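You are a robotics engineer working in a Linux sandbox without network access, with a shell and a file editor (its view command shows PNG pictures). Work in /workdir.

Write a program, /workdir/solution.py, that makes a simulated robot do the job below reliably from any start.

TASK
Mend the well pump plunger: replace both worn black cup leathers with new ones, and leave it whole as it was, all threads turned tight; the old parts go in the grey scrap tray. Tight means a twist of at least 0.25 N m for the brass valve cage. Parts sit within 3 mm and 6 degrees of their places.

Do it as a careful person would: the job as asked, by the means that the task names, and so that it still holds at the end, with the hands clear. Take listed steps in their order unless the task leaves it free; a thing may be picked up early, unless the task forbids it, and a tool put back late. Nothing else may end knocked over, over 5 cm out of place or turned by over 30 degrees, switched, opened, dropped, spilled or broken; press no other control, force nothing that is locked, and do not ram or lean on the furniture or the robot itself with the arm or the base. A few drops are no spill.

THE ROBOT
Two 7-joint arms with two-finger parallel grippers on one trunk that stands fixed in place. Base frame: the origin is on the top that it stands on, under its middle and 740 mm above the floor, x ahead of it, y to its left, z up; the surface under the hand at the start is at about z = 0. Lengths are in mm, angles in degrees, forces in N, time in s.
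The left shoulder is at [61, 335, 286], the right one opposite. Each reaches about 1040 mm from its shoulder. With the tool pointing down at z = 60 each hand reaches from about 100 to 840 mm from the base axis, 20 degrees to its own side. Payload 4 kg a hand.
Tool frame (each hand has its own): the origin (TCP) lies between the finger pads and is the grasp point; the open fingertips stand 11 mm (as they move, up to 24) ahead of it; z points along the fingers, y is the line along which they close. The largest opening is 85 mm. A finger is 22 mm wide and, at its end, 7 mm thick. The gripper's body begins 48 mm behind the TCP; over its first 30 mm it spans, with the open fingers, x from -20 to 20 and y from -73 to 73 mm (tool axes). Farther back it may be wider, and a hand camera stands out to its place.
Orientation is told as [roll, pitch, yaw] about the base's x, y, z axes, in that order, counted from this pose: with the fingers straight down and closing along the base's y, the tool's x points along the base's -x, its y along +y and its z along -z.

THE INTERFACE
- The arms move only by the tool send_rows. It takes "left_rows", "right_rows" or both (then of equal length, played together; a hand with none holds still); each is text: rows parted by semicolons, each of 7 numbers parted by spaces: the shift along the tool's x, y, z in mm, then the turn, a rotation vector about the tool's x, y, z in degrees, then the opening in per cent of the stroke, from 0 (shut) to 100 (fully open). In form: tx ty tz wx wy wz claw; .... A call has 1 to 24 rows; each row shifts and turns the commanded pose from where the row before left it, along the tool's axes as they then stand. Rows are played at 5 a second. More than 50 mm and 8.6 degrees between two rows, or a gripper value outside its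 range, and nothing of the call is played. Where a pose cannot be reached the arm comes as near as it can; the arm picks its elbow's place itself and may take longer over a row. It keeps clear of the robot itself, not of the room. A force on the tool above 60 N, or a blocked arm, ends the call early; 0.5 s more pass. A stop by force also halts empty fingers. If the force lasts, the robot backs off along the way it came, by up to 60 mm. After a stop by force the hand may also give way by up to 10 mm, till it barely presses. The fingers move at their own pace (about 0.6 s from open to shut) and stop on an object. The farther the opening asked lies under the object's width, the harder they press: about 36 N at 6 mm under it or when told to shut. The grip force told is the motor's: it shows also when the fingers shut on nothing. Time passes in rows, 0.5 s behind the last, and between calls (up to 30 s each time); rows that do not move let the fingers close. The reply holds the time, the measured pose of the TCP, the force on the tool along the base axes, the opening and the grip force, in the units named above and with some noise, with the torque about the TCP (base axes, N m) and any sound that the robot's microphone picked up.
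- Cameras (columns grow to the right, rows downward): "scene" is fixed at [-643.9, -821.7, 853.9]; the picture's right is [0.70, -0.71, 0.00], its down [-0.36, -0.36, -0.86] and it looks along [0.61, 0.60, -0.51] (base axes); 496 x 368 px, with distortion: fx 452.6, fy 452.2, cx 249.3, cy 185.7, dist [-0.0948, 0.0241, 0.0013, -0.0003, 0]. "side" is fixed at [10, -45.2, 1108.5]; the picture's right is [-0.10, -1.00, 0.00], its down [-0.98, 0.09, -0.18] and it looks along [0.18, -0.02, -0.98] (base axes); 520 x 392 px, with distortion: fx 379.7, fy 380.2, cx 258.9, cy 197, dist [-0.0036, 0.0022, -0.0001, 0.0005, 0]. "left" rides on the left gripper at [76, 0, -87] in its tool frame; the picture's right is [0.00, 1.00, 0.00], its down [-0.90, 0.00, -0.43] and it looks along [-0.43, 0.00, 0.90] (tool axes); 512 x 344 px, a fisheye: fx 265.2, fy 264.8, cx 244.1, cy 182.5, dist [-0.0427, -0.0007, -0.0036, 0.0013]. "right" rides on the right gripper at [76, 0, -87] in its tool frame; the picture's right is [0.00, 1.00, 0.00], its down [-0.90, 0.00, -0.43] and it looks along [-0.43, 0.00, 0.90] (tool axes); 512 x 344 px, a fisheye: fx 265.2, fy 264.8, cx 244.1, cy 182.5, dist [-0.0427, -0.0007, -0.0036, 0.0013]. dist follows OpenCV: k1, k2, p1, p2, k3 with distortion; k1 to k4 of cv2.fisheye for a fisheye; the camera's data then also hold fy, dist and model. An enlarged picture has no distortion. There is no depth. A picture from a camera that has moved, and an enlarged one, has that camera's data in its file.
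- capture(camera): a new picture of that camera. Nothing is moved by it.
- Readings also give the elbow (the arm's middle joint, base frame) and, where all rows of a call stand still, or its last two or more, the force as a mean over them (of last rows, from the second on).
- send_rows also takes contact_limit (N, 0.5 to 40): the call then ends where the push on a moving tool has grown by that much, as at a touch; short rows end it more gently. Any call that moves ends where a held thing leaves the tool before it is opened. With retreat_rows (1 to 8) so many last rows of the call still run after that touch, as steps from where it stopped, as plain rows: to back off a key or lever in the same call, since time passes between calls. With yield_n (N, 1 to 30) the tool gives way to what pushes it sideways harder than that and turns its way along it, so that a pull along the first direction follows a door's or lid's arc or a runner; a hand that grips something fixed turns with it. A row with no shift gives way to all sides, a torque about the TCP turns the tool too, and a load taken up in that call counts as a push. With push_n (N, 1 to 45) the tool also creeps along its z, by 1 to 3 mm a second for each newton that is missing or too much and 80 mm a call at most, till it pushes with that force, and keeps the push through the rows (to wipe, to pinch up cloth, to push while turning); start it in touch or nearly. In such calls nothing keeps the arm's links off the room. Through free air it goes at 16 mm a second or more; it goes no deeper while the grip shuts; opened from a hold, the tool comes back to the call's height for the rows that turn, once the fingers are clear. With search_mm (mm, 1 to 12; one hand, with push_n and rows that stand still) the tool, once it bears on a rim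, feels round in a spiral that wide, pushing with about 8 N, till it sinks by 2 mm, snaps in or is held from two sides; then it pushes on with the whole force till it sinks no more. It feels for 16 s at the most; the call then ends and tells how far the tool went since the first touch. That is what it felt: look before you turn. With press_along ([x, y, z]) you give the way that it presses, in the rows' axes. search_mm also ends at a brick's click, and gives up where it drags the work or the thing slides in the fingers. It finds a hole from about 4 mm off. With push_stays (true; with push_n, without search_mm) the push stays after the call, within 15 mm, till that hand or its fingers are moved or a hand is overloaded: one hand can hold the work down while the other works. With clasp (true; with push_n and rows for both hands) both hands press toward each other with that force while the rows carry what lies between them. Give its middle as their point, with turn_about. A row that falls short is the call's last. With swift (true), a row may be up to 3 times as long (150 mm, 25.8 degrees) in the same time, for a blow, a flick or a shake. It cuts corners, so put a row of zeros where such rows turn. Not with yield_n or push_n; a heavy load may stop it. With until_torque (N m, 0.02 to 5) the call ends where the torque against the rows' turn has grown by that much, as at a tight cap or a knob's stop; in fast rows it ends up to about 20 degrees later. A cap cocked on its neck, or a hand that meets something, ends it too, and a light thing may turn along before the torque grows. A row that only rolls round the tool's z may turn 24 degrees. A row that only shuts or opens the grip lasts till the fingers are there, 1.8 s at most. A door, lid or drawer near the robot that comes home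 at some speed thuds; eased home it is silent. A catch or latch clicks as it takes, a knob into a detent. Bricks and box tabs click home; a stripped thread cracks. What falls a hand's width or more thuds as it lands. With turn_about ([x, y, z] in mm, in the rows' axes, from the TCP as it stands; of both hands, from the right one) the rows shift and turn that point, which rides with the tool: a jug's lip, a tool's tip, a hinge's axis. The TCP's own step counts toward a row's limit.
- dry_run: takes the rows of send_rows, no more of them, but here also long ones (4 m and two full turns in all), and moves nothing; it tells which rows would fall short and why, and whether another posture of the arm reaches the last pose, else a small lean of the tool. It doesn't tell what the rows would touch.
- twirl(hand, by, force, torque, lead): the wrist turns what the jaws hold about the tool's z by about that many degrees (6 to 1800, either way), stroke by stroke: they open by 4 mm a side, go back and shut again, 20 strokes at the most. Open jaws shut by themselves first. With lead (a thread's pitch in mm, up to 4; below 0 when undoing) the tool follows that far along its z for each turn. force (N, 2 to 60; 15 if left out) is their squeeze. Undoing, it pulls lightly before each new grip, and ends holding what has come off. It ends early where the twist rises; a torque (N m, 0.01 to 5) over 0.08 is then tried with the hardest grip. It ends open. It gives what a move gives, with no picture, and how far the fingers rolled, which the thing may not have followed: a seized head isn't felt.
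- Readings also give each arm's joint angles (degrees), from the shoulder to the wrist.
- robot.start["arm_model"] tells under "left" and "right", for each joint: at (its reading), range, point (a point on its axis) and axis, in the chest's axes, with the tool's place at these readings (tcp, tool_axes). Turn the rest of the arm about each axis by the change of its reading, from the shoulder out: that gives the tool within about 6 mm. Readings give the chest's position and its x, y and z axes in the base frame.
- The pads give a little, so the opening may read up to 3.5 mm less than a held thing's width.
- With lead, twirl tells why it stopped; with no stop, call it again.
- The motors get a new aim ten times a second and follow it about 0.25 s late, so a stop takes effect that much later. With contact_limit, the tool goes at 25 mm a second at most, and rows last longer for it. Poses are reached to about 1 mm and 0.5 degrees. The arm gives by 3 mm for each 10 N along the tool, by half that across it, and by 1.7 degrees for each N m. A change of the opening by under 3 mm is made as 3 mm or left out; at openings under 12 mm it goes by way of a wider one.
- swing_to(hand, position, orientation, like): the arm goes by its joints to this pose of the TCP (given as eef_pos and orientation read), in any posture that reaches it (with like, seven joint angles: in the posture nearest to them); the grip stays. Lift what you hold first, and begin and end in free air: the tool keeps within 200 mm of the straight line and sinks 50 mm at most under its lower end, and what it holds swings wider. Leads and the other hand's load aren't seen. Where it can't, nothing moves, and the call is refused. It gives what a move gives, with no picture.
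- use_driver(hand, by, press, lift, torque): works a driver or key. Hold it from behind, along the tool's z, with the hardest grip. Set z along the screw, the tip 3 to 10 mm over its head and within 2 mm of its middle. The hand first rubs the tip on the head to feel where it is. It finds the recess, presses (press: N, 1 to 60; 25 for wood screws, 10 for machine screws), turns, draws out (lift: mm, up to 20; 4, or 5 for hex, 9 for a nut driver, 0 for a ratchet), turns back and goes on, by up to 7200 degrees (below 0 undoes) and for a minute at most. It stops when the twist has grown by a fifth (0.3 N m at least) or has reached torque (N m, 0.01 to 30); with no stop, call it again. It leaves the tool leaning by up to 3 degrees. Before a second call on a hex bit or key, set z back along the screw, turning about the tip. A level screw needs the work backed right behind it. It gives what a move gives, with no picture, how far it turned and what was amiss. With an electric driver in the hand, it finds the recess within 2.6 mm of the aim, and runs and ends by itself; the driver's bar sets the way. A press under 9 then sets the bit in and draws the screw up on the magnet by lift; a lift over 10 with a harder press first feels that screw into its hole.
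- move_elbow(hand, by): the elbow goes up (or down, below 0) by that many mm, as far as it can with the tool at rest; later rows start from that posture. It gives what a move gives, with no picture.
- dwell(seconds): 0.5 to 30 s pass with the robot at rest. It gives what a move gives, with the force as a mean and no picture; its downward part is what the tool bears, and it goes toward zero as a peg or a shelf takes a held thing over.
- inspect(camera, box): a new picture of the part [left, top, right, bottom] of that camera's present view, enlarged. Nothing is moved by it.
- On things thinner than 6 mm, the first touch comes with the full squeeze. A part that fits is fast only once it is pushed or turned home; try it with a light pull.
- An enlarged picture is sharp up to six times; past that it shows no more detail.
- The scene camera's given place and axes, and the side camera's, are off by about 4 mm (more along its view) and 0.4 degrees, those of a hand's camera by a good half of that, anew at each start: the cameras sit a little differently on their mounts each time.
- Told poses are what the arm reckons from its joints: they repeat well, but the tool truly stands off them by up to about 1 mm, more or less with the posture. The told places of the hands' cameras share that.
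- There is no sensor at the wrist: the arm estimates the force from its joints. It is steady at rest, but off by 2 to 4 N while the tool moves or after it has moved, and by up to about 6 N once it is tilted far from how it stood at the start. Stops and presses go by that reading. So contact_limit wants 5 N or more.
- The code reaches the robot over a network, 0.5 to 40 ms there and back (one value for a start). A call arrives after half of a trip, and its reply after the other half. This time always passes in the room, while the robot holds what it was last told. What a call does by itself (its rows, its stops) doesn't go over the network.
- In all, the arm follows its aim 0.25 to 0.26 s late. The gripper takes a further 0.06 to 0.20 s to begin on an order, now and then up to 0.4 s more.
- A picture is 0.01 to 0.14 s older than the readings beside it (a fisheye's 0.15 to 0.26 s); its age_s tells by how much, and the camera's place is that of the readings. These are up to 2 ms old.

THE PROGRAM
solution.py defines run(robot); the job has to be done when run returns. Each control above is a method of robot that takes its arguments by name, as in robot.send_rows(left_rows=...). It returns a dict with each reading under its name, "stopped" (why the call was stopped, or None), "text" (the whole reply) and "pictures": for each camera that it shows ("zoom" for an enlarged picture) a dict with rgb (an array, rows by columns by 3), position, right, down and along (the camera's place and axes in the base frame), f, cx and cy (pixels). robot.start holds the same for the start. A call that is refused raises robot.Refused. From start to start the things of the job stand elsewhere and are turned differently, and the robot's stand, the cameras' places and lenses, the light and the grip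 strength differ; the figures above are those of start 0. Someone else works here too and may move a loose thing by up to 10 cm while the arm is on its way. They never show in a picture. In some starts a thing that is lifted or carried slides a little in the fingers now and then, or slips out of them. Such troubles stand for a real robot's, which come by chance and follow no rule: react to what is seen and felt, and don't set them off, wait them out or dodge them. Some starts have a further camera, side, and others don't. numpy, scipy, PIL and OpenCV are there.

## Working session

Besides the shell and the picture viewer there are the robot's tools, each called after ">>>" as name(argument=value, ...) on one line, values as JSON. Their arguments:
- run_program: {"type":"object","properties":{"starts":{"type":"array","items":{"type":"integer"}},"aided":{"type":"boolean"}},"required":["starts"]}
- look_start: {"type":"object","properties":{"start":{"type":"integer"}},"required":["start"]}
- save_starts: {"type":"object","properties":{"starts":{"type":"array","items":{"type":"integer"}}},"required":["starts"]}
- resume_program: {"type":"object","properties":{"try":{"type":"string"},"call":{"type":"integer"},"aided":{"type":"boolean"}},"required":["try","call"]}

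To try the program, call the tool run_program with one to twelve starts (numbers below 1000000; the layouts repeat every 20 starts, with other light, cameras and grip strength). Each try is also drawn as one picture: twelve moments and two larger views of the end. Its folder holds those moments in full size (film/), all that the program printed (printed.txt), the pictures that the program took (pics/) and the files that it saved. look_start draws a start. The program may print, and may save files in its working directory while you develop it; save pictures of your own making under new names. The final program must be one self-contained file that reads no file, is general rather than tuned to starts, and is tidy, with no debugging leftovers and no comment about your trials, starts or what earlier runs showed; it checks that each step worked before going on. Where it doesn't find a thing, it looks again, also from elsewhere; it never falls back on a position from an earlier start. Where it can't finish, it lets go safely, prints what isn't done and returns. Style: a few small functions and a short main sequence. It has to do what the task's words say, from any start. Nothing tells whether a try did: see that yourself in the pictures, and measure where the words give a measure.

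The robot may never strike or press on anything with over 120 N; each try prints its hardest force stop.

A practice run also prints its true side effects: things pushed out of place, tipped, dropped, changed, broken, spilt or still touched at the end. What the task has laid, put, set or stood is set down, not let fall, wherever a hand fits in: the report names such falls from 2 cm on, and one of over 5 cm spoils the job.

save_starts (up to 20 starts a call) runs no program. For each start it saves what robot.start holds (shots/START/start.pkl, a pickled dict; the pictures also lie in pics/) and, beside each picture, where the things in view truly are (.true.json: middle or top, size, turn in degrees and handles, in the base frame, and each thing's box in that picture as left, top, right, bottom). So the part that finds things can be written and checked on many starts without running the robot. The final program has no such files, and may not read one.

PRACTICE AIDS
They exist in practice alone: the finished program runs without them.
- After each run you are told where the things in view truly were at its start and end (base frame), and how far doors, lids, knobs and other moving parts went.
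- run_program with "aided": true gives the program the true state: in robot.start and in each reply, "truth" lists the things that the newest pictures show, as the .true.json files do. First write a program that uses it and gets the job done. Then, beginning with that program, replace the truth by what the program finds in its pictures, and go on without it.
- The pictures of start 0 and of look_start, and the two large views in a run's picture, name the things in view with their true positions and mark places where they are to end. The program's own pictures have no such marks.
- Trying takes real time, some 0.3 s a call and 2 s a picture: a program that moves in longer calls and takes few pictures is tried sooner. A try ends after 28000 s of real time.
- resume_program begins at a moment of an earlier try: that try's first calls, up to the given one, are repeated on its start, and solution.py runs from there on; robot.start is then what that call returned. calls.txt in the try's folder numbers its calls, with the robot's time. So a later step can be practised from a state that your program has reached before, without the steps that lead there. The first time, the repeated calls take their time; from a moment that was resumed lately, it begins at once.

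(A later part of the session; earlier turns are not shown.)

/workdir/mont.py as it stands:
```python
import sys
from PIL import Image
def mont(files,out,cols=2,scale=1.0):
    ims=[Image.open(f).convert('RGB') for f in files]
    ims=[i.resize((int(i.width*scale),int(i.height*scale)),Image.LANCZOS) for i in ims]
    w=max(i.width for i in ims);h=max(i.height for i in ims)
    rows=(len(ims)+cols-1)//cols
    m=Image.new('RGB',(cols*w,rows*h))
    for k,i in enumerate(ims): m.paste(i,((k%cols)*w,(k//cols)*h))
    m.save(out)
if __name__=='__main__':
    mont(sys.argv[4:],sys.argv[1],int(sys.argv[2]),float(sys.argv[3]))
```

View /workdir/pics/a.png

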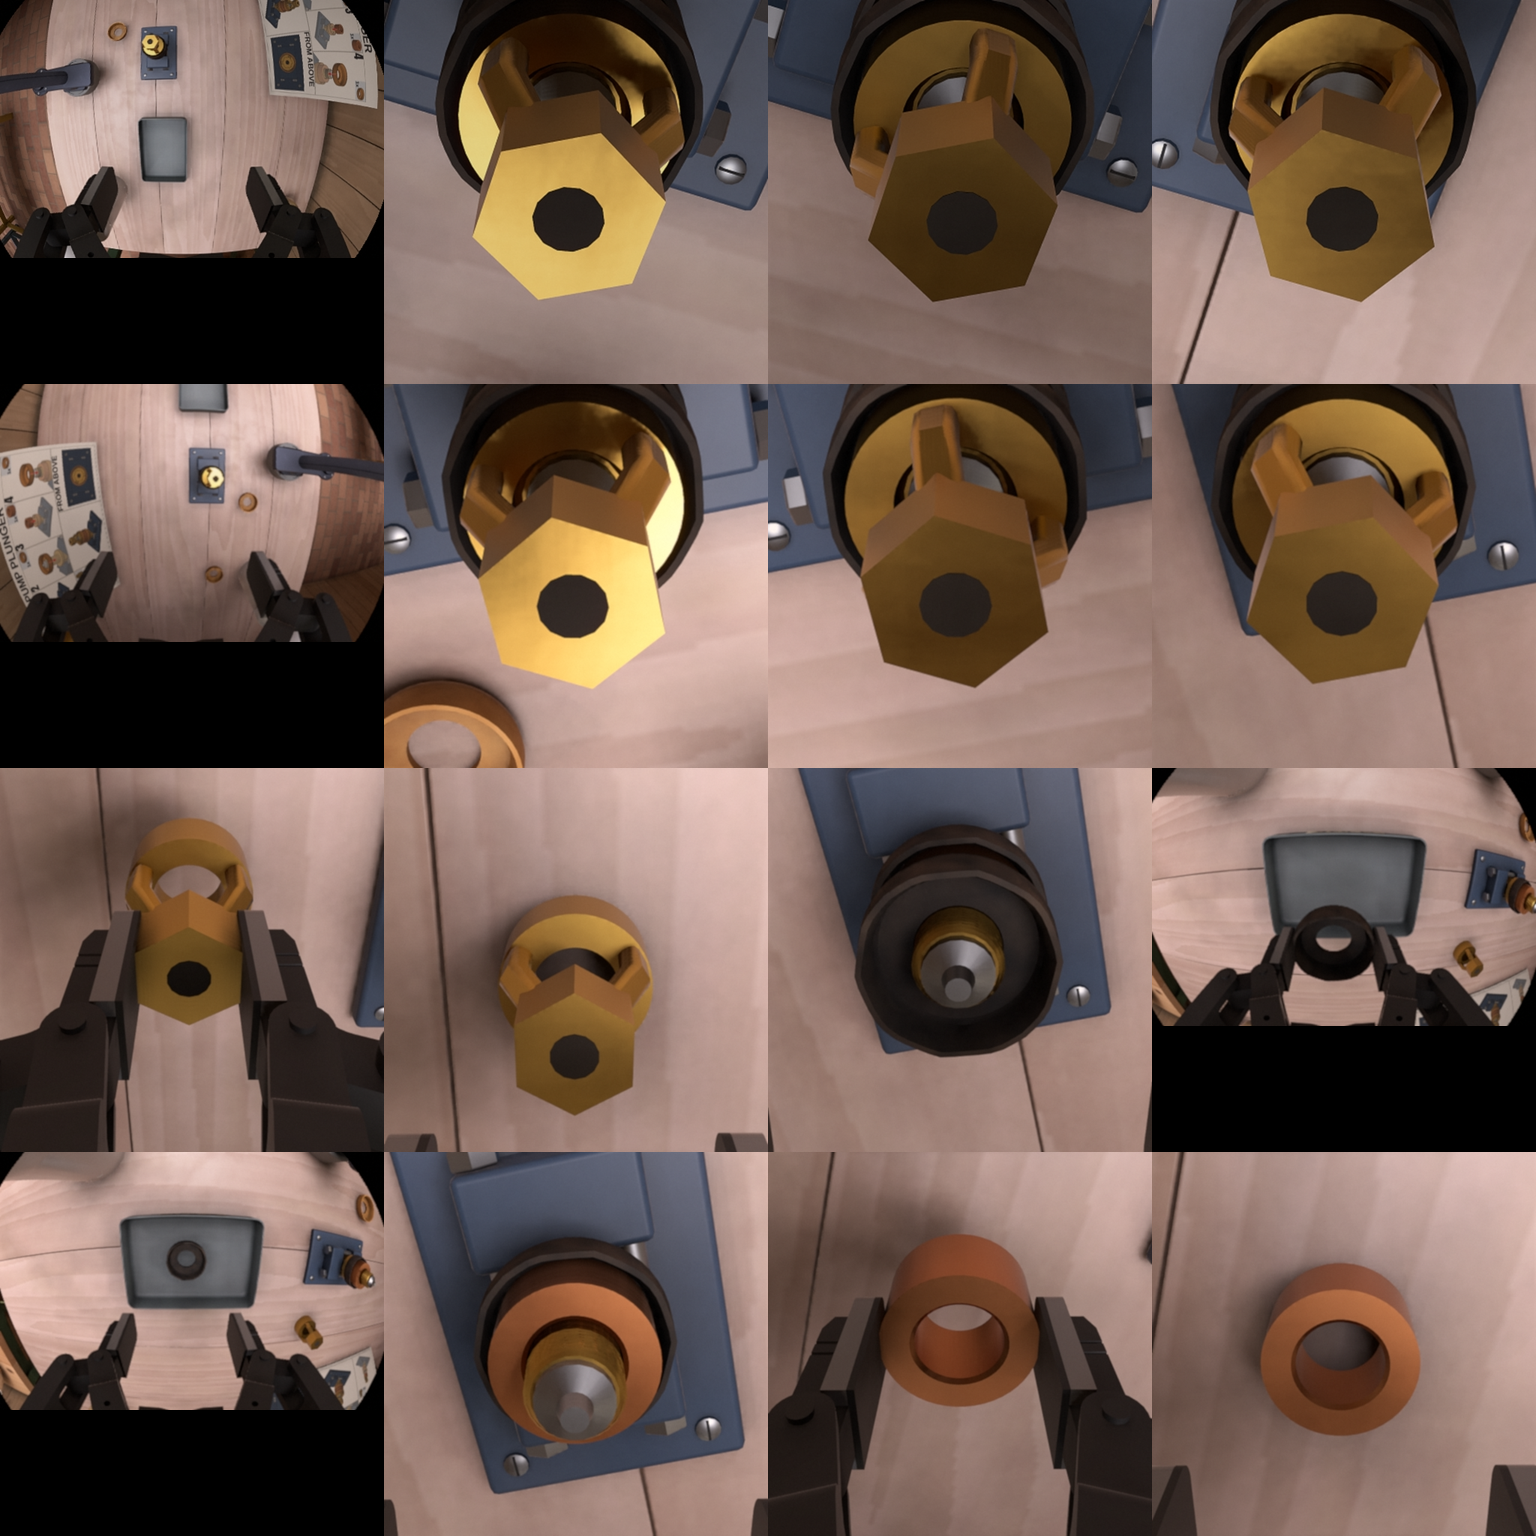

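View /workdir/pics/b.png

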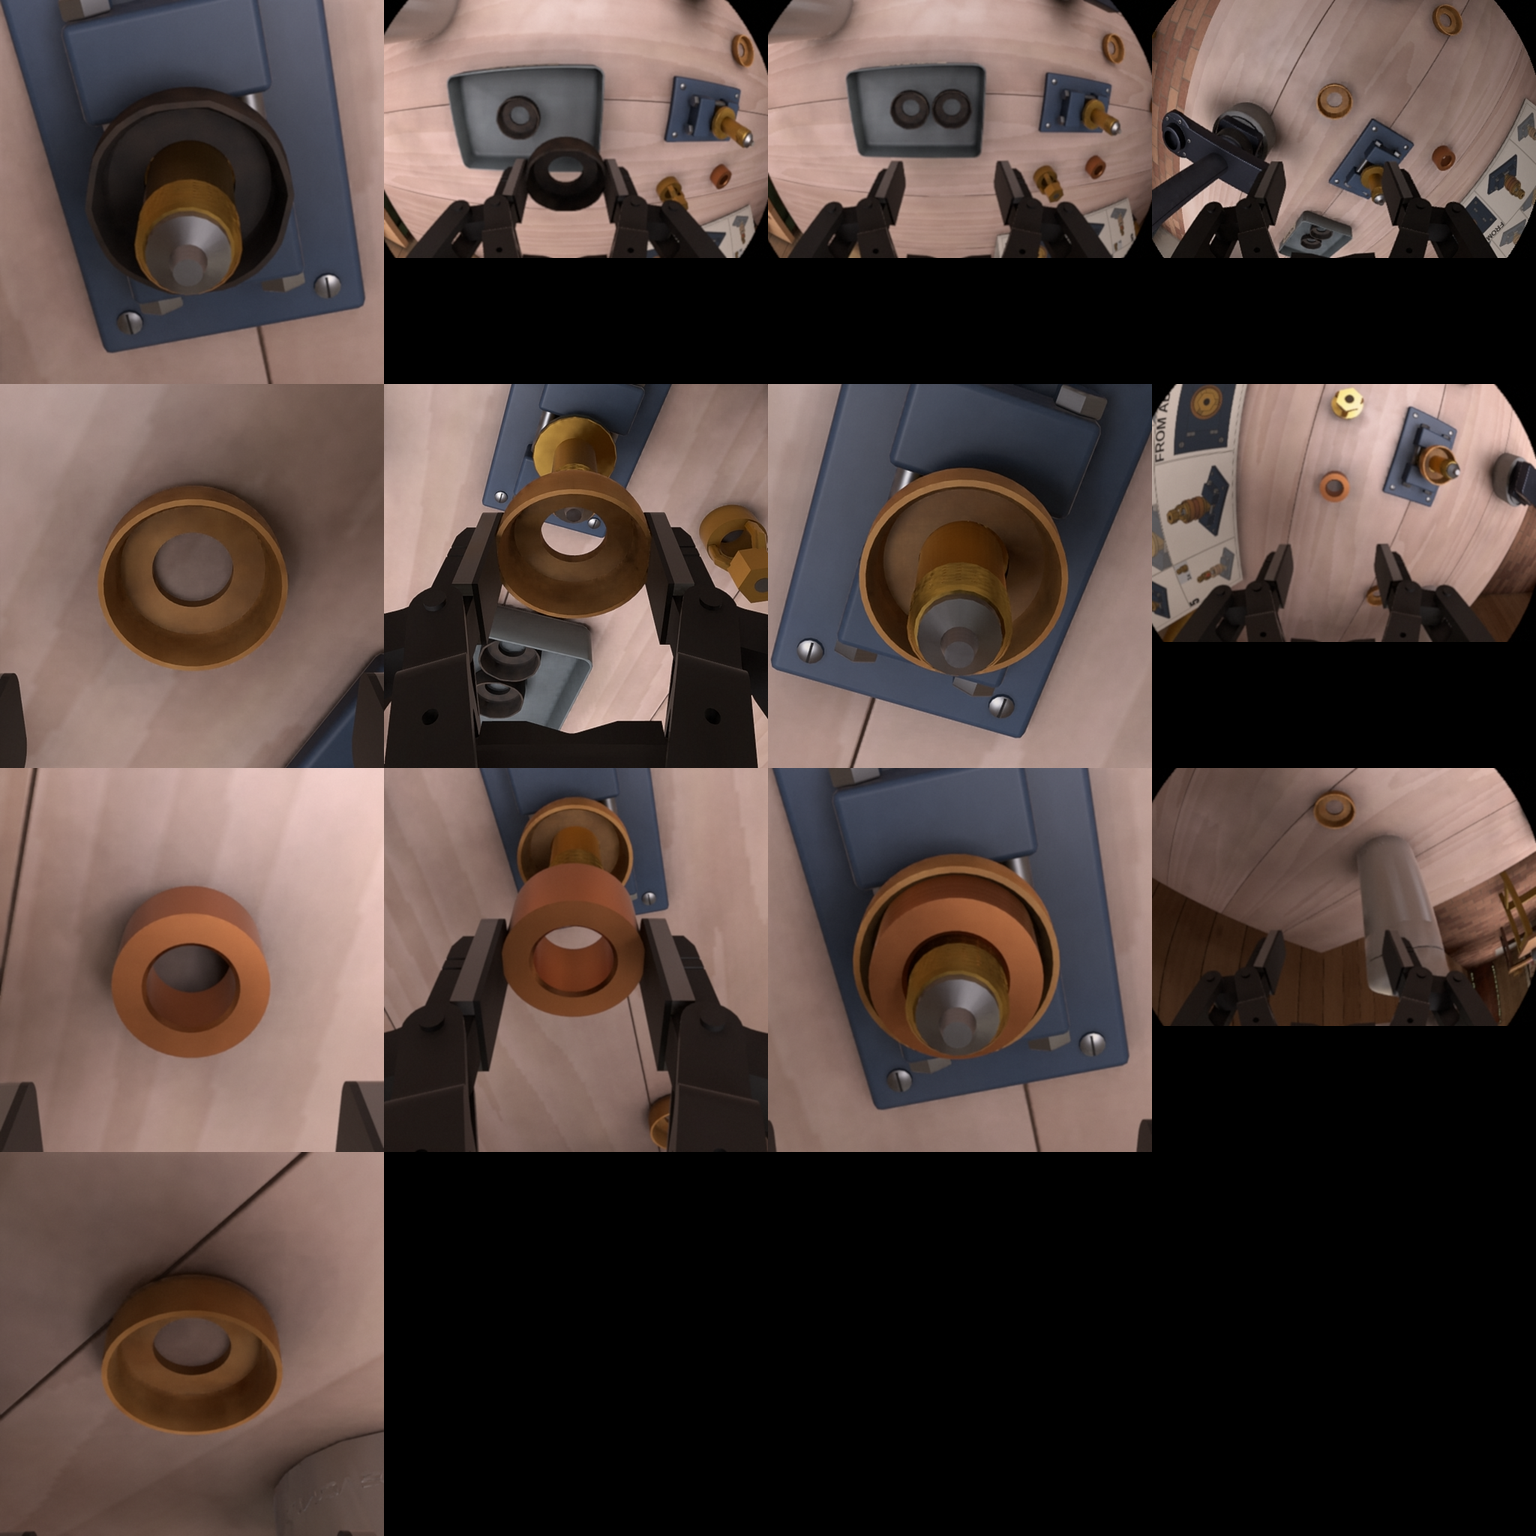

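```bash
cd /workdir && grep -n "" runs/009_start7/calls.txt | sed -n 168,200p | cut -c1-200; sed -n 168,196p runs/009_start7/printed.txt | cut -c1-200; cat summ.py; python3 summ.py
```

```text
168:168 242.2 s inspect
169:169 246.6 s send_rows
170:170 247.6 s send_rows
171:171 248.7 s send_rows
172:172 249.7 s dwell
173:173 249.8 s inspect
174:174 250.8 s dwell
175:175 252.1 s send_rows
176:176 253.9 s send_rows
177:177 254.0 s dry_run
178:178 255.0 s dwell
179:179 255.0 s capture
180:180 256.9 s send_rows
181:181 258.0 s dwell
182:182 258.0 s inspect
183:183 259.0 s send_rows
184:184 260.4 s send_rows
185:185 261.2 s send_rows
186:186 262.7 s send_rows
187:187 263.9 s send_rows
188:188 265.6 s send_rows
189:189 267.7 s send_rows
190:190 268.5 s send_rows
191:191 269.2 s send_rows
192:192 270.2 s dwell
193:193 270.3 s inspect
194:194 274.4 s send_rows
195:195 275.4 s send_rows
196:196 276.5 s send_rows
197:197 277.6 s dwell
198:198 277.6 s inspect
199:199 278.6 s dwell
200:200 279.9 s send_rows
      TRUTH worn black cup leather [([221.0, -154.0, 13.0], -166.0, 0), ([221.0, -205.0, 13.0], -169.0, 0)]
      TRUTH grey scrap tray [([221.0, -196.0, 17.0], -90.0, 0)]
plan left 180 0 32.0 -38
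l go       t=221.1 p=[220.4, -151.8, 199.3] o=[0.0, 0.0, 0.2] F=[0.1, -0.1, -0.6] M=[-0.02, 0.0, -0.07] w=64.8 g=0.1 q=[83, 33, 19, 84, -11, 66, 118] 
l go       t=226.0 p=[299.5, 141.5, 199.6] o=[0.1, 0.0, 179.8] F=[0.4, -1.5, 0.2] M=[0.22, -0.03, -0.02] w=64.8 g=0.0 q=[101, 17, 79, 122, -21, 56, -11] 
   dry every row is in reach
l view     t=227.1 p=[299.7, 141.1, 199.7] o=[0.0, 0.0, 179.6] F=[0.5, -1.7, 0.2] M=[0.22, -0.03, -0.01] w=64.8 g=0.0 q=[101, 18, 78, 122, -21, 56, -11] 
l go       t=228.6 p=[300.1, 141.0, 88.0] o=[-0.1, 0.0, -179.9] F=[0.0, 0.2, 0.4] M=[-0.03, -0.09, -0.02] w=64.8 g=0.1 q=[80, 31, 58, 131, -43, 39, 9] 
l zoom     t=229.7 p=[299.9, 140.8, 88.1] o=[0.0, 0.0, -179.9] F=[0.0, 0.2, 0.4] M=[-0.03, -0.1, -0.01] w=64.8 g=0.1 q=[80, 31, 58, 132, -43, 39, 9] 
l go       t=230.8 p=[300.0, 141.5, 47.6] o=[-0.1, 0.0, -179.9] F=[-0.6, 0.3, -0.4] M=[-0.08, -0.11, 0.0] w=64.8 g=0.0 q=[73, 36, 48, 133, -54, 33, 18] 
l settle   t=231.5 p=[298.9, 140.4, 47.6] o=[0.0, 0.0, -179.9] F=[-0.8, 0.3, -0.3] M=[-0.11, -0.14, -0.03] w=64.8 g=0.1 q=[73, 36, 48, 134, -54, 32, 18] 
l settle   t=232.3 p=[298.2, 141.1, 48.7] o=[0.0, 0.1, 179.6] F=[0.0, 0.1, -0.2] M=[0.05, -0.15, -0.05] w=64.8 g=0.0 q=[73, 35, 48, 134, -53, 32, 18] 
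l go       t=233.8 p=[298.8, 141.4, 23.5] o=[-0.1, 0.0, 179.6] F=[-0.8, 0.5, 0.7] M=[-0.13, -0.14, 0.01] w=64.5 g=0.0 q=[69, 39, 43, 134, -61, 29, 25] 
l grip     t=234.7 p=[298.8, 141.3, 23.6] o=[0.0, 0.0, 179.6] F=[-0.8, 0.5, 1.2] M=[-0.12, -0.13, 0.01] w=50.8 g=25.7 q=[69, 39, 43, 134, -61, 29, 25] 
l lift     t=236.5 p=[298.3, 141.9, 139.4] o=[0.0, 0.1, 179.6] F=[0.3, 0.7, -0.7] M=[-0.13, 0.06, -0.08] w=50.8 g=25.5 q=[89, 24, 67, 128, -31, 46, -1] 
      TRUTH new tan cup leather [([299.0, 141.0, 124.0], 88.0, 0), ([67.0, 218.0, 9.0], 104.0, 0)]
l go       t=239.6 p=[209.1, 50.7, 137.8] o=[0.1, -0.1, 78.1] F=[0.7, 1.2, -0.6] M=[-0.21, 0.06, -0.03] w=50.8 g=25.5 q=[91, 18, 36, 125, -16, 42, 58] 
      TRUTH new tan cup leather [([209.0, 50.0, 123.0], -14.0, 0), ([67.0, 218.0, 9.0], 104.0, 0)]
l settle   t=240.3 p=[210.9, 50.0, 137.7] o=[0.1, -0.2, 78.2] F=[-0.5, 0.4, -0.9] M=[-0.16, -0.03, -0.08] w=50.8 g=25.2 q=[91, 18, 36, 125, -16, 42, 58] 
l settle   t=241.1 p=[210.6, 50.3, 137.6] o=[-0.3, 0.1, 78.2] F=[-0.4, -0.3, -0.8] M=[-0.07, -0.04, -0.1] w=50.8 g=25.7 q=[91, 18, 36, 126, -16, 41, 58] 
l zoom     t=242.1 p=[210.7, 50.2, 137.6] o=[-0.3, 0.1, 78.2] F=[-0.4, -0.3, -0.9] M=[-0.05, -0.05, -0.11] w=50.8 g=25.6 q=[91, 18, 36, 126, -16, 41, 58] 
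      TRUTH new tan cup leather [([210.0, 49.0, 123.0], -14.0, 0), ([67.0, 218.0, 9.0], 104.0, 0)]
l insert   t=246.6 p=[210.5, 50.5, 71.6] o=[-0.3, 0.1, 78.2] F=[0.3, -0.1, 1.8] M=[0.02, 0.08, -0.01] w=50.8 g=25.4 q=[83, 27, 28, 130, -27, 28, 68] ["stopped in row 18 (left hand): the force on the t
      TRUTH new tan cup leather [([210.0, 49.0, 57.0], -14.0, 0), ([67.0, 218.0, 9.0], 104.0, 0)]
   seat error -0.0
l grip     t=247.6 p=[210.5, 50.4, 71.5] o=[-0.3, 0.1, 78.2] F=[0.4, -0.7, 1.1] M=[0.01, 0.05, -0.01] w=64.8 g=0.0 q=[83, 27, 28, 130, -27, 28, 68] 
l go       t=248.7 p=[210.1, 50.2, 171.0] o=[-0.4, 0.3, 78.2] F=[0.5, 0.7, -0.3] M=[-0.04, 0.07, 0.02] w=64.8 g=0.1 q=[93, 13, 37, 123, -11, 47, 53] 
l zoom     t=249.7 p=[210.1, 50.4, 170.6] o=[-0.3, 0.1, 78.2] F=[0.8, 0.9, -0.4] M=[-0.03, 0.12, -0.01] w=64.8 g=0.0 q=[93, 13, 37, 123, -11, 47, 53] 
plan left 105 0 40.9 41
import json,glob,pickle
for s in range(20):
    d=pickle.load(open(f'shots/{s}/start.pkl','rb'))
    things={}
    for f in glob.glob(f'shots/{s}/pics/*.true.json'):
        for t in json.load(open(f))['things']:
            things[(t['name'],tuple(t.get('centre',t.get('top'))))]=t
    print('---',s,list(d['pictures']),d['left_eef_pos'],d['right_eef_pos'],d['chest position'], d['pictures']['scene']['position'], d['pictures'].get('side',{}).get('position'))
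    for k in sorted(things):
        t=things[k]; print('   ',k,t['size'],t['yaw'],t.get('tilt'),t.get('foot_top_z'))
--- 0 ['scene', 'right', 'left', 'side'] [359.2, 111.8, 357.2] [456.2, -295.5, 344.4] [-0.1, 0.1, 285.7] [-643.9 -821.7  853.9] [  10.   -45.2 1108.5]
    ('brass valve cage', (210.0, -50.0, 109.0)) [41.0, 40.0, 58.0] -90.0 0 [80.0, 138.0]
    ('bronze spacer', (210.0, -50.0, 64.0)) [41.0, 39.0, 24.0] -90.0 0 [52.0, 76.0]
    ('grey scrap tray', (220.0, -300.0, 17.0)) [170.0, 120.0, 34.0] -90.0 0 [0.0, 34.0]
    ('new tan cup leather', (100.0, 64.0, 9.0)) [51.0, 48.0, 17.0] -162.0 0 [0.0, 17.0]
    ('new tan cup leather', (396.0, 136.0, 9.0)) [51.0, 48.0, 17.0] 112.0 0 [0.0, 17.0]
    ('pump cylinder', (610.0, 400.0, 135.0)) [70.0, 70.0, 270.0] -90.0 0 [0.0, 270.0]
    ('pump plunger leaflet', (561.0, 25.0, 133.0)) [420.0, 193.0, 265.0] -95.0 0 [0.0, 265.0]
    ('tallow crock', (600.0, -510.0, 36.0)) [90.0, 86.0, 72.0] -90.0 0 [0.0, 72.0]
    ('well scrap', (220.0, -300.0, 4.0)) [164.0, 114.0] -90.0 None None
    ('worn black cup leather', (210.0, -50.0, 57.0)) [51.0, 48.0, 17.0] -90.0 0 [48.0, 65.0]
    ('worn black cup leather', (210.0, -50.0, 84.0)) [51.0, 48.0, 17.0] -90.0 0 [76.0, 93.0]
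--- 1 ['scene', 'right', 'left', 'side'] [297.5, 230.9, 417.5] [374.3, -39.0, 349.7] [0.0, -0.1, 285.8] [100.6 756.2 696.3] [ -34.2    6.6 1065.2]
    ('brass valve cage', (210.0, 50.0, 109.0)) [41.0, 40.0, 58.0] -90.0 0 [80.0, 138.0]
    ('bronze spacer', (210.0, 50.0, 64.0)) [41.0, 39.0, 24.0] -90.0 0 [52.0, 76.0]
    ('grey scrap tray', (220.0, -200.0, 17.0)) [170.0, 120.0, 34.0] -90.0 0 [0.0, 34.0]
    ('new tan cup leather', (303.0, 208.0, 9.0)) [51.0, 48.0, 17.0] 93.0 0 [0.0, 17.0]
    ('new tan cup leather', (382.0, 303.0, 9.0)) [51.0, 48.0, 17.0] -177.0 0 [0.0, 17.0]
    ('pump plunger leaflet', (554.0, 176.0, 133.0)) [420.0, 193.0, 265.0] -93.0 0 [0.0, 265.0]
    ('well scrap', (220.0, -200.0, 4.0)) [164.0, 114.0] -90.0 None None
    ('worn black cup leather', (210.0, 50.0, 57.0)) [51.0, 48.0, 17.0] -90.0 0 [48.0, 65.0]
    ('worn black cup leather', (210.0, 50.0, 84.0)) [51.0, 48.0, 17.0] -90.0 0 [76.0, 93.0]
--- 2 ['scene', 'right', 'left', 'side'] [394.0, 235.8, 349.2] [439.3, -135.2, 327.1] [-0.1, 0.1, 285.7] [-618.  -481.8 1064.8] [-129.3   46.9 1078.5]
    ('brass valve cage', (260.0, 50.0, 109.0)) [41.0, 40.0, 58.0] -90.0 0 [80.0, 138.0]
    ('bronze spacer', (260.0, 50.0, 64.0)) [41.0, 39.0, 24.0] -90.0 0 [52.0, 76.0]
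    ('grey scrap tray', (270.0, -200.0, 17.0)) [170.0, 120.0, 34.0] -90.0 0 [0.0, 34.0]
    ('new tan cup leather', (110.0, 65.0, 9.0)) [51.0, 48.0, 17.0] 27.0 0 [0.0, 17.0]
    ('new tan cup leather', (272.0, 188.0, 9.0)) [51.0, 48.0, 17.0] 3.0 0 [0.0, 17.0]
    ('pump cylinder', (660.0, 500.0, 135.0)) [70.0, 70.0, 270.0] -90.0 0 [0.0, 270.0]
    ('pump plunger leaflet', (543.0, 147.0, 133.0)) [420.0, 193.0, 265.0] -105.0 0 [0.0, 265.0]
    ('well scrap', (270.0, -200.0, 4.0)) [164.0, 114.0] -90.0 None None
    ('worn black cup leather', (260.0, 50.0, 57.0)) [51.0, 48.0, 17.0] -90.0 0 [48.0, 65.0]
    ('worn black cup leather', (260.0, 50.0, 84.0)) [51.0, 48.0, 17.0] -90.0 0 [76.0, 93.0]
--- 3 ['scene', 'right', 'left', 'side'] [409.2, 209.4, 331.2] [364.0, -93.6, 396.6] [0.0, -0.0, 285.8] [190.2 742.4 635.3] [-545.8 -877.9  683.3]
    ('brass valve cage', (210.0, 0.0, 109.0)) [41.0, 40.0, 58.0] -90.0 0 [80.0, 138.0]
    ('bronze spacer', (210.0, 0.0, 64.0)) [41.0, 39.0, 24.0] -90.0 0 [52.0, 76.0]
    ('grey scrap tray', (220.0, -250.0, 17.0)) [170.0, 120.0, 34.0] -90.0 0 [0.0, 34.0]
    ('new tan cup leather', (142.0, 103.0, 9.0)) [51.0, 48.0, 17.0] -23.0 0 [0.0, 17.0]
    ('new tan cup leather', (190.0, 284.0, 9.0)) [51.0, 48.0, 17.0] 123.0 0 [0.0, 17.0]
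    ('pump cylinder', (610.0, 450.0, 135.0)) [70.0, 70.0, 270.0] -90.0 0 [0.0, 270.0]
    ('pump plunger leaflet', (497.0, 118.0, 133.0)) [420.0, 193.0, 265.0] -90.0 0 [0.0, 265.0]
    ('well scrap', (220.0, -250.0, 4.0)) [164.0, 114.0] -90.0 None None
    ('worn black cup leather', (210.0, 0.0, 57.0)) [51.0, 48.0, 17.0] -90.0 0 [48.0, 65.0]
    ('worn black cup leather', (210.0, 0.0, 84.0)) [51.0, 48.0, 17.0] -90.0 0 [76.0, 93.0]
--- 4 ['scene', 'right', 'left', 'side'] [344.3, 304.3, 393.3] [371.7, -58.9, 342.7] [-0.1, 0.0, 285.8] [-242.4  512.6  838.5] [  27.8 -113.1 1082.1]
    ('brass valve cage', (210.0, 0.0, 109.0)) [41.0, 40.0, 58.0] -90.0 0 [80.0, 138.0]
    ('bronze spacer', (210.0, 0.0, 64.0)) [41.0, 39.0, 24.0] -90.0 0 [52.0, 76.0]
    ('grey scrap tray', (220.0, -250.0, 17.0)) [170.0, 120.0, 34.0] -90.0 0 [0.0, 34.0]
    ('new tan cup leather', (162.0, 219.0, 9.0)) [51.0, 48.0, 17.0] 127.0 0 [0.0, 17.0]
    ('new tan cup leather', (284.0, 335.0, 9.0)) [51.0, 48.0, 17.0] 140.0 0 [0.0, 17.0]
    ('pump cylinder', (610.0, 450.0, 135.0)) [70.0, 70.0, 270.0] -90.0 0 [0.0, 270.0]
    ('pump plunger leaflet', (472.0, -95.0, 133.0)) [420.0, 193.0, 265.0] -91.0 0 [0.0, 265.0]
    ('well scrap', (220.0, -250.0, 4.0)) [164.0, 114.0] -90.0 None None
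    ('worn black cup leather', (210.0, 0.0, 57.0)) [51.0, 48.0, 17.0] -90.0 0 [48.0, 65.0]
    ('worn black cup leather', (210.0, 0.0, 84.0)) [51.0, 48.0, 17.0] -90.0 0 [76.0, 93.0]
--- 5 ['scene', 'right', 'left', 'side'] [367.3, 82.0, 365.4] [382.9, -254.8, 333.1] [-0.0, -0.1, 285.7] [-403.   592.2 1038.4] [-128.4 -191.6 1018.8]
    ('brass valve cage', (310.0, -50.0, 109.0)) [41.0, 40.0, 58.0] -90.0 0 [80.0, 138.0]
    ('bronze spacer', (310.0, -50.0, 64.0)) [41.0, 39.0, 24.0] -90.0 0 [52.0, 76.0]
    ('grey scrap tray', (320.0, -300.0, 17.0)) [170.0, 120.0, 34.0] -90.0 0 [0.0, 34.0]
    ('new tan cup leather', (140.0, 178.0, 9.0)) [51.0, 48.0, 17.0] 27.0 0 [0.0, 17.0]
    ('new tan cup leather', (279.0, 109.0, 9.0)) [51.0, 48.0, 17.0] 3.0 0 [0.0, 17.0]
    ('pump plunger leaflet', (571.0, -161.0, 133.0)) [420.0, 193.0, 265.0] -83.0 0 [0.0, 265.0]
    ('well scrap', (320.0, -300.0, 4.0)) [164.0, 114.0] -90.0 None None
    ('worn black cup leather', (310.0, -50.0, 57.0)) [51.0, 48.0, 17.0] -90.0 0 [48.0, 65.0]
    ('worn black cup leather', (310.0, -50.0, 84.0)) [51.0, 48.0, 17.0] -90.0 0 [76.0, 93.0]
--- 6 ['scene', 'right', 'left', 'side'] [541.6, 44.7, 345.6] [370.4, -273.4, 392.7] [0.0, -0.0, 285.9] [-398.6  623.6  931. ] [ -16.4 -217.2 1030.8]
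    ('brass valve cage', (210.0, -50.0, 109.0)) [41.0, 40.0, 58.0] -90.0 0 [80.0, 138.0]
    ('bronze spacer', (210.0, -50.0, 64.0)) [41.0, 39.0, 24.0] -90.0 0 [52.0, 76.0]
    ('grey scrap tray', (220.0, -300.0, 17.0)) [170.0, 120.0, 34.0] -90.0 0 [0.0, 34.0]
    ('new tan cup leather', (118.0, 66.0, 9.0)) [51.0, 48.0, 17.0] -47.0 0 [0.0, 17.0]
    ('new tan cup leather', (236.0, 105.0, 9.0)) [51.0, 48.0, 17.0] 5.0 0 [0.0, 17.0]
    ('pump cylinder', (610.0, 400.0, 135.0)) [70.0, 70.0, 270.0] -90.0 0 [0.0, 270.0]
    ('pump plunger leaflet', (526.0, -34.0, 133.0)) [420.0, 193.0, 265.0] -90.0 0 [0.0, 265.0]
    ('well scrap', (220.0, -300.0, 4.0)) [164.0, 114.0] -90.0 None None
    ('worn black cup leather', (210.0, -50.0, 57.0)) [51.0, 48.0, 17.0] -90.0 0 [48.0, 65.0]
    ('worn black cup leather', (210.0, -50.0, 84.0)) [51.0, 48.0, 17.0] -90.0 0 [76.0, 93.0]
--- 7 ['scene', 'right', 'left', 'side'] [377.4, 262.8, 346.4] [374.3, -37.9, 293.1] [0.0, -0.1, 285.8] [-126.   460.6  888.2] [ 310.3   74.5 1062.7]
    ('brass valve cage', (210.0, 50.0, 109.0)) [41.0, 40.0, 58.0] -90.0 0 [80.0, 138.0]
    ('bronze spacer', (210.0, 50.0, 64.0)) [41.0, 39.0, 24.0] -90.0 0 [52.0, 76.0]
    ('grey scrap tray', (220.0, -200.0, 17.0)) [170.0, 120.0, 34.0] -90.0 0 [0.0, 34.0]
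    ('new tan cup leather', (67.0, 218.0, 9.0)) [51.0, 48.0, 17.0] 104.0 0 [0.0, 17.0]
    ('new tan cup leather', (299.0, 141.0, 9.0)) [51.0, 48.0, 17.0] 88.0 0 [0.0, 17.0]
    ('pump cylinder', (610.0, 500.0, 135.0)) [70.0, 70.0, 270.0] -90.0 0 [0.0, 270.0]
    ('pump plunger leaflet', (570.0, -48.0, 133.0)) [420.0, 193.0, 265.0] -94.0 0 [0.0, 265.0]
    ('well scrap', (220.0, -200.0, 4.0)) [164.0, 114.0] -90.0 None None
    ('worn black cup leather', (210.0, 50.0, 57.0)) [51.0, 48.0, 17.0] -90.0 0 [48.0, 65.0]
    ('worn black cup leather', (210.0, 50.0, 84.0)) [51.0, 48.0, 17.0] -90.0 0 [76.0, 93.0]
--- 8 ['scene', 'right', 'left', 'side'] [384.0, 251.6, 332.4] [367.1, -81.8, 333.7] [0.1, -0.1, 285.8] [294.  681.6 733.8] [-105.2   13.  1353. ]
    ('brass valve cage', (260.0, 50.0, 109.0)) [41.0, 40.0, 58.0] -90.0 0 [80.0, 138.0]
    ('bronze spacer', (260.0, 50.0, 64.0)) [41.0, 39.0, 24.0] -90.0 0 [52.0, 76.0]
    ('grey scrap tray', (270.0, -200.0, 17.0)) [170.0, 120.0, 34.0] -90.0 0 [0.0, 34.0]
    ('new tan cup leather', (278.0, 303.0, 9.0)) [51.0, 48.0, 17.0] -69.0 0 [0.0, 17.0]
    ('new tan cup leather', (439.0, 181.0, 9.0)) [51.0, 48.0, 17.0] 87.0 0 [0.0, 17.0]
    ('pump cylinder', (660.0, 500.0, 135.0)) [70.0, 70.0, 270.0] -90.0 0 [0.0, 270.0]
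    ('pump plunger leaflet', (544.0, -82.0, 133.0)) [420.0, 193.0, 265.0] -89.0 0 [0.0, 265.0]
    ('well scrap', (270.0, -200.0, 4.0)) [164.0, 114.0] -90.0 None None
    ('worn black cup leather', (260.0, 50.0, 57.0)) [51.0, 48.0, 17.0] -90.0 0 [48.0, 65.0]
    ('worn black cup leather', (260.0, 50.0, 84.0)) [51.0, 48.0, 17.0] -90.0 0 [76.0, 93.0]
--- 9 ['scene', 'right', 'left', 'side'] [424.5, 339.0, 384.0] [374.8, -34.6, 404.7] [0.1, -0.1, 285.8] [ 384.8 -590.5  800.1] [ -74.2 -209.8 1029.6]
    ('brass valve cage', (210.0, 50.0, 109.0)) [41.0, 40.0, 58.0] -90.0 0 [80.0, 138.0]
    ('bronze spacer', (210.0, 50.0, 64.0)) [41.0, 39.0, 24.0] -90.0 0 [52.0, 76.0]
    ('new tan cup leather', (101.0, 115.0, 9.0)) [51.0, 48.0, 17.0] 85.0 0 [0.0, 17.0]
    ('new tan cup leather', (181.0, 324.0, 9.0)) [51.0, 48.0, 17.0] 49.0 0 [0.0, 17.0]
    ('pump cylinder', (610.0, 500.0, 135.0)) [70.0, 70.0, 270.0] -90.0 0 [0.0, 270.0]
    ('pump plunger leaflet', (577.0, 167.0, 133.0)) [420.0, 193.0, 265.0] -85.0 0 [0.0, 265.0]
    ('well scrap', (220.0, -200.0, 4.0)) [164.0, 114.0] -90.0 None None
    ('worn black cup leather', (210.0, 50.0, 57.0)) [51.0, 48.0, 17.0] -90.0 0 [48.0, 65.0]
    ('worn black cup leather', (210.0, 50.0, 84.0)) [51.0, 48.0, 17.0] -90.0 0 [76.0, 93.0]
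--- 10 ['scene', 'right', 'left', 'side'] [457.2, 45.0, 404.6] [466.4, -409.2, 363.1] [0.1, 0.0, 285.8] [ 292.9 -786.5  774.7] [ -63.2  -49.2 1047.2]
    ('brass valve cage', (210.0, -50.0, 109.0)) [41.0, 40.0, 58.0] -90.0 0 [80.0, 138.0]
    ('bronze spacer', (210.0, -50.0, 64.0)) [41.0, 39.0, 24.0] -90.0 0 [52.0, 76.0]
    ('grey scrap tray', (220.0, -300.0, 17.0)) [170.0, 120.0, 34.0] -90.0 0 [0.0, 34.0]
    ('new tan cup leather', (122.0, -14.0, 9.0)) [51.0, 48.0, 17.0] -125.0 0 [0.0, 17.0]
    ('new tan cup leather', (174.0, 129.0, 9.0)) [51.0, 48.0, 17.0] 166.0 0 [0.0, 17.0]
    ('pump plunger leaflet', (540.0, 54.0, 133.0)) [420.0, 193.0, 265.0] -70.0 0 [0.0, 265.0]
    ('tallow crock', (600.0, -510.0, 36.0)) [90.0, 86.0, 72.0] -90.0 0 [0.0, 72.0]
    ('well scrap', (220.0, -300.0, 4.0)) [164.0, 114.0] -90.0 None None
    ('worn black cup leather', (210.0, -50.0, 57.0)) [51.0, 48.0, 17.0] -90.0 0 [48.0, 65.0]
    ('worn black cup leather', (210.0, -50.0, 84.0)) [51.0, 48.0, 17.0] -90.0 0 [76.0, 93.0]
--- 11 ['scene', 'right', 'left', 'side'] [409.9, 357.4, 401.9] [376.2, -10.2, 313.2] [0.1, 0.1, 285.8] [ 200.8 -847.2  950. ] [ -3.1 194.2 992.5]
    ('brass valve cage', (310.0, 100.0, 109.0)) [41.0, 40.0, 58.0] -90.0 0 [80.0, 138.0]
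    ('bronze spacer', (310.0, 100.0, 64.0)) [41.0, 39.0, 24.0] -90.0 0 [52.0, 76.0]
    ('grey scrap tray', (320.0, -150.0, 17.0)) [170.0, 120.0, 34.0] -90.0 0 [0.0, 34.0]
    ('new tan cup leather', (282.0, 240.0, 9.0)) [51.0, 48.0, 17.0] 104.0 0 [0.0, 17.0]
    ('new tan cup leather', (391.0, 365.0, 9.0)) [51.0, 48.0, 17.0] -123.0 0 [0.0, 17.0]
    ('pump cylinder', (710.0, 550.0, 135.0)) [70.0, 70.0, 270.0] -90.0 0 [0.0, 270.0]
    ('pump plunger leaflet', (624.0, 183.0, 133.0)) [420.0, 193.0, 265.0] -77.0 0 [0.0, 265.0]
    ('well scrap', (320.0, -150.0, 4.0)) [164.0, 114.0] -90.0 None None
    ('worn black cup leather', (310.0, 100.0, 57.0)) [51.0, 48.0, 17.0] -90.0 0 [48.0, 65.0]
    ('worn black cup leather', (310.0, 100.0, 84.0)) [51.0, 48.0, 17.0] -90.0 0 [76.0, 93.0]
--- 12 ['scene', 'right', 'left', 'side'] [321.0, 196.1, 402.6] [364.9, -91.6, 386.4] [-0.1, 0.1, 285.9] [ 45.3 767.7 679.9] [ -30.6  -35.5 1051.6]
    ('brass valve cage', (310.0, 0.0, 109.0)) [41.0, 40.0, 58.0] -90.0 0 [80.0, 138.0]
    ('bronze spacer', (310.0, 0.0, 64.0)) [41.0, 39.0, 24.0] -90.0 0 [52.0, 76.0]
    ('grey scrap tray', (320.0, -250.0, 17.0)) [170.0, 120.0, 34.0] -90.0 0 [0.0, 34.0]
    ('new tan cup leather', (213.0, -25.0, 9.0)) [51.0, 48.0, 17.0] 31.0 0 [0.0, 17.0]
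    ('new tan cup leather', (371.0, 379.0, 9.0)) [51.0, 48.0, 17.0] 47.0 0 [0.0, 17.0]
    ('pump plunger leaflet', (666.0, -93.0, 133.0)) [420.0, 193.0, 265.0] -98.0 0 [0.0, 265.0]
    ('well scrap', (320.0, -250.0, 4.0)) [164.0, 114.0] -90.0 None None
    ('worn black cup leather', (310.0, 0.0, 57.0)) [51.0, 48.0, 17.0] -90.0 0 [48.0, 65.0]
    ('worn black cup leather', (310.0, 0.0, 84.0)) [51.0, 48.0, 17.0] -90.0 0 [76.0, 93.0]
--- 13 ['scene', 'right', 'left', 'side'] [461.1, 287.9, 349.2] [445.7, -113.2, 314.8] [-0.0, -0.0, 285.8] [ 359.5 -749.3  685.1] [-189.5 -123.6 1384.1]
    ('brass valve cage', (260.0, 0.0, 109.0)) [41.0, 40.0, 58.0] -90.0 0 [80.0, 138.0]
    ('bronze spacer', (260.0, 0.0, 64.0)) [41.0, 39.0, 24.0] -90.0 0 [52.0, 76.0]
    ('grey scrap tray', (270.0, -250.0, 17.0)) [170.0, 120.0, 34.0] -90.0 0 [0.0, 34.0]
    ('new tan cup leather', (169.0, 246.0, 9.0)) [51.0, 48.0, 17.0] 72.0 0 [0.0, 17.0]
    ('new tan cup leather', (310.0, 138.0, 9.0)) [51.0, 48.0, 17.0] -146.0 0 [0.0, 17.0]
    ('pump cylinder', (660.0, 450.0, 135.0)) [70.0, 70.0, 270.0] -90.0 0 [0.0, 270.0]
    ('pump plunger leaflet', (515.0, -117.0, 133.0)) [420.0, 193.0, 265.0] -85.0 0 [0.0, 265.0]
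    ('well scrap', (270.0, -250.0, 4.0)) [164.0, 114.0] -90.0 None None
    ('worn black cup leather', (260.0, 0.0, 57.0)) [51.0, 48.0, 17.0] -90.0 0 [48.0, 65.0]
    ('worn black cup leather', (260.0, 0.0, 84.0)) [51.0, 48.0, 17.0] -90.0 0 [76.0, 93.0]
--- 14 ['scene', 'right', 'left', 'side'] [405.0, 478.8, 388.0] [375.8, -16.0, 341.4] [-0.0, -0.2, 285.8] [-412.4 -668.2 1073.8] [-152.5   -8.6 1091.2]
    ('brass valve cage', (160.0, 50.0, 109.0)) [41.0, 40.0, 58.0] -90.0 0 [80.0, 138.0]
    ('bronze spacer', (160.0, 50.0, 64.0)) [41.0, 39.0, 24.0] -90.0 0 [52.0, 76.0]
    ('grey scrap tray', (170.0, -200.0, 17.0)) [170.0, 120.0, 34.0] -90.0 0 [0.0, 34.0]
    ('new tan cup leather', (198.0, 181.0, 9.0)) [51.0, 48.0, 17.0] -91.0 0 [0.0, 17.0]
    ('new tan cup leather', (249.0, 300.0, 9.0)) [51.0, 48.0, 17.0] -97.0 0 [0.0, 17.0]
    ('pump cylinder', (560.0, 500.0, 135.0)) [70.0, 70.0, 270.0] -90.0 0 [0.0, 270.0]
    ('pump plunger leaflet', (483.0, 122.0, 133.0)) [420.0, 193.0, 265.0] -97.0 0 [0.0, 265.0]
    ('well scrap', (170.0, -200.0, 4.0)) [164.0, 114.0] -90.0 None None
    ('worn black cup leather', (160.0, 50.0, 57.0)) [51.0, 48.0, 17.0] -90.0 0 [48.0, 65.0]
    ('worn black cup leather', (160.0, 50.0, 84.0)) [51.0, 48.0, 17.0] -90.0 0 [76.0, 93.0]
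--- 15 ['scene', 'right', 'left', 'side'] [474.2, 524.8, 349.3] [456.7, -55.3, 376.9] [0.2, 0.0, 285.8] [-116.4 -460.8  997.8] [-307.5  133.8 1500.3]
    ('brass valve cage', (160.0, 50.0, 109.0)) [41.0, 40.0, 58.0] -90.0 0 [80.0, 138.0]
    ('bronze spacer', (160.0, 50.0, 64.0)) [41.0, 39.0, 24.0] -90.0 0 [52.0, 76.0]
    ('new tan cup leather', (8.0, 109.0, 9.0)) [51.0, 48.0, 17.0] 62.0 0 [0.0, 17.0]
    ('new tan cup leather', (183.0, 257.0, 9.0)) [51.0, 48.0, 17.0] -108.0 0 [0.0, 17.0]
    ('pump cylinder', (560.0, 500.0, 135.0)) [70.0, 70.0, 270.0] -90.0 0 [0.0, 270.0]
    ('pump plunger leaflet', (480.0, 82.0, 133.0)) [420.0, 193.0, 265.0] -75.0 0 [0.0, 265.0]
    ('well scrap', (170.0, -200.0, 4.0)) [164.0, 114.0] -90.0 None None
    ('worn black cup leather', (160.0, 50.0, 57.0)) [51.0, 48.0, 17.0] -90.0 0 [48.0, 65.0]
    ('worn black cup leather', (160.0, 50.0, 84.0)) [51.0, 48.0, 17.0] -90.0 0 [76.0, 93.0]
--- 16 ['scene', 'right', 'left', 'side'] [368.2, 74.7, 368.0] [342.5, -307.1, 353.6] [0.1, 0.1, 285.8] [-174.   411.4  683.3] [ -44.9 -227.2  993. ]
    ('brass valve cage', (310.0, -100.0, 109.0)) [41.0, 40.0, 58.0] -90.0 0 [80.0, 138.0]
    ('bronze spacer', (310.0, -100.0, 64.0)) [41.0, 39.0, 24.0] -90.0 0 [52.0, 76.0]
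    ('grey scrap tray', (320.0, -350.0, 17.0)) [170.0, 120.0, 34.0] -90.0 0 [0.0, 34.0]
    ('new tan cup leather', (276.0, 34.0, 9.0)) [51.0, 48.0, 17.0] -126.0 0 [0.0, 17.0]
    ('new tan cup leather', (312.0, 127.0, 9.0)) [51.0, 48.0, 17.0] -40.0 0 [0.0, 17.0]
    ('pump plunger leaflet', (571.0, -14.0, 133.0)) [420.0, 193.0, 265.0] -86.0 0 [0.0, 265.0]
    ('well scrap', (320.0, -350.0, 4.0)) [164.0, 114.0] -90.0 None None
    ('worn black cup leather', (310.0, -100.0, 57.0)) [51.0, 48.0, 17.0] -90.0 0 [48.0, 65.0]
    ('worn black cup leather', (310.0, -100.0, 84.0)) [51.0, 48.0, 17.0] -90.0 0 [76.0, 93.0]
--- 17 ['scene', 'right', 'left', 'side'] [367.1, 275.4, 382.8] [368.2, -76.8, 335.1] [0.1, -0.1, 285.8] [173.4 705.7 753.9] [ 187.4   -5.  1066.3]
    ('brass valve cage', (310.0, 50.0, 109.0)) [41.0, 40.0, 58.0] -90.0 0 [80.0, 138.0]
    ('bronze spacer', (310.0, 50.0, 64.0)) [41.0, 39.0, 24.0] -90.0 0 [52.0, 76.0]
    ('grey scrap tray', (320.0, -200.0, 17.0)) [170.0, 120.0, 34.0] -90.0 0 [0.0, 34.0]
    ('new tan cup leather', (263.0, 223.0, 9.0)) [51.0, 48.0, 17.0] -56.0 0 [0.0, 17.0]
    ('new tan cup leather', (419.0, 353.0, 9.0)) [51.0, 48.0, 17.0] -180.0 0 [0.0, 17.0]
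    ('pump plunger leaflet', (628.0, 96.0, 133.0)) [420.0, 193.0, 265.0] -96.0 0 [0.0, 265.0]
    ('well scrap', (320.0, -200.0, 4.0)) [164.0, 114.0] -90.0 None None
    ('worn black cup leather', (310.0, 50.0, 57.0)) [51.0, 48.0, 17.0] -90.0 0 [48.0, 65.0]
    ('worn black cup leather', (310.0, 50.0, 84.0)) [51.0, 48.0, 17.0] -90.0 0 [76.0, 93.0]
--- 18 ['scene', 'right', 'left', 'side'] [404.0, 420.3, 341.9] [459.0, 18.5, 367.0] [0.1, 0.1, 285.8] [-428.2 -815.5  838.3] [  13.1  -39.6 1083.5]
    ('brass valve cage', (160.0, 50.0, 109.0)) [41.0, 40.0, 58.0] -90.0 0 [80.0, 138.0]
    ('bronze spacer', (160.0, 50.0, 64.0)) [41.0, 39.0, 24.0] -90.0 0 [52.0, 76.0]
    ('new tan cup leather', (135.0, 160.0, 9.0)) [51.0, 48.0, 17.0] -172.0 0 [0.0, 17.0]
    ('new tan cup leather', (180.0, 275.0, 9.0)) [51.0, 48.0, 17.0] -43.0 0 [0.0, 17.0]
    ('pump cylinder', (560.0, 500.0, 135.0)) [70.0, 70.0, 270.0] -90.0 0 [0.0, 270.0]
    ('pump plunger leaflet', (530.0, 7.0, 133.0)) [420.0, 193.0, 265.0] -81.0 0 [0.0, 265.0]
    ('well scrap', (170.0, -200.0, 4.0)) [164.0, 114.0] -90.0 None None
    ('worn black cup leather', (160.0, 50.0, 57.0)) [51.0, 48.0, 17.0] -90.0 0 [48.0, 65.0]
    ('worn black cup leather', (160.0, 50.0, 84.0)) [51.0, 48.0, 17.0] -90.0 0 [76.0, 93.0]
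--- 19 ['scene', 'right', 'left', 'side'] [341.2, 158.5, 418.5] [412.9, -203.9, 347.9] [-0.1, -0.0, 285.9] [-188.   290.2  815.7] [ 167.9 -158.2 1027.4]
    ('brass valve cage', (310.0, 0.0, 109.0)) [41.0, 40.0, 58.0] -90.0 0 [80.0, 138.0]
    ('bronze spacer', (310.0, 0.0, 64.0)) [41.0, 39.0, 24.0] -90.0 0 [52.0, 76.0]
    ('grey scrap tray', (320.0, -250.0, 17.0)) [170.0, 120.0, 34.0] -90.0 0 [0.0, 34.0]
    ('new tan cup leather', (201.0, -34.0, 9.0)) [51.0, 48.0, 17.0] 7.0 0 [0.0, 17.0]
    ('new tan cup leather', (222.0, 210.0, 9.0)) [51.0, 48.0, 17.0] -10.0 0 [0.0, 17.0]
    ('pump plunger leaflet', (633.0, 68.0, 133.0)) [420.0, 193.0, 265.0] -75.0 0 [0.0, 265.0]
    ('well scrap', (320.0, -250.0, 4.0)) [164.0, 114.0] -90.0 None None
    ('worn black cup leather', (310.0, 0.0, 57.0)) [51.0, 48.0, 17.0] -90.0 0 [48.0, 65.0]
    ('worn black cup leather', (310.0, 0.0, 84.0)) [51.0, 48.0, 17.0] -90.0 0 [76.0, 93.0]
```

```bash
cd /workdir && python3 mont.py pics/a.png 4 0.75 $(for i in $(seq 0 19); do ls shots/$i/pics/*left.png; done)
```

```text
(no output)
```

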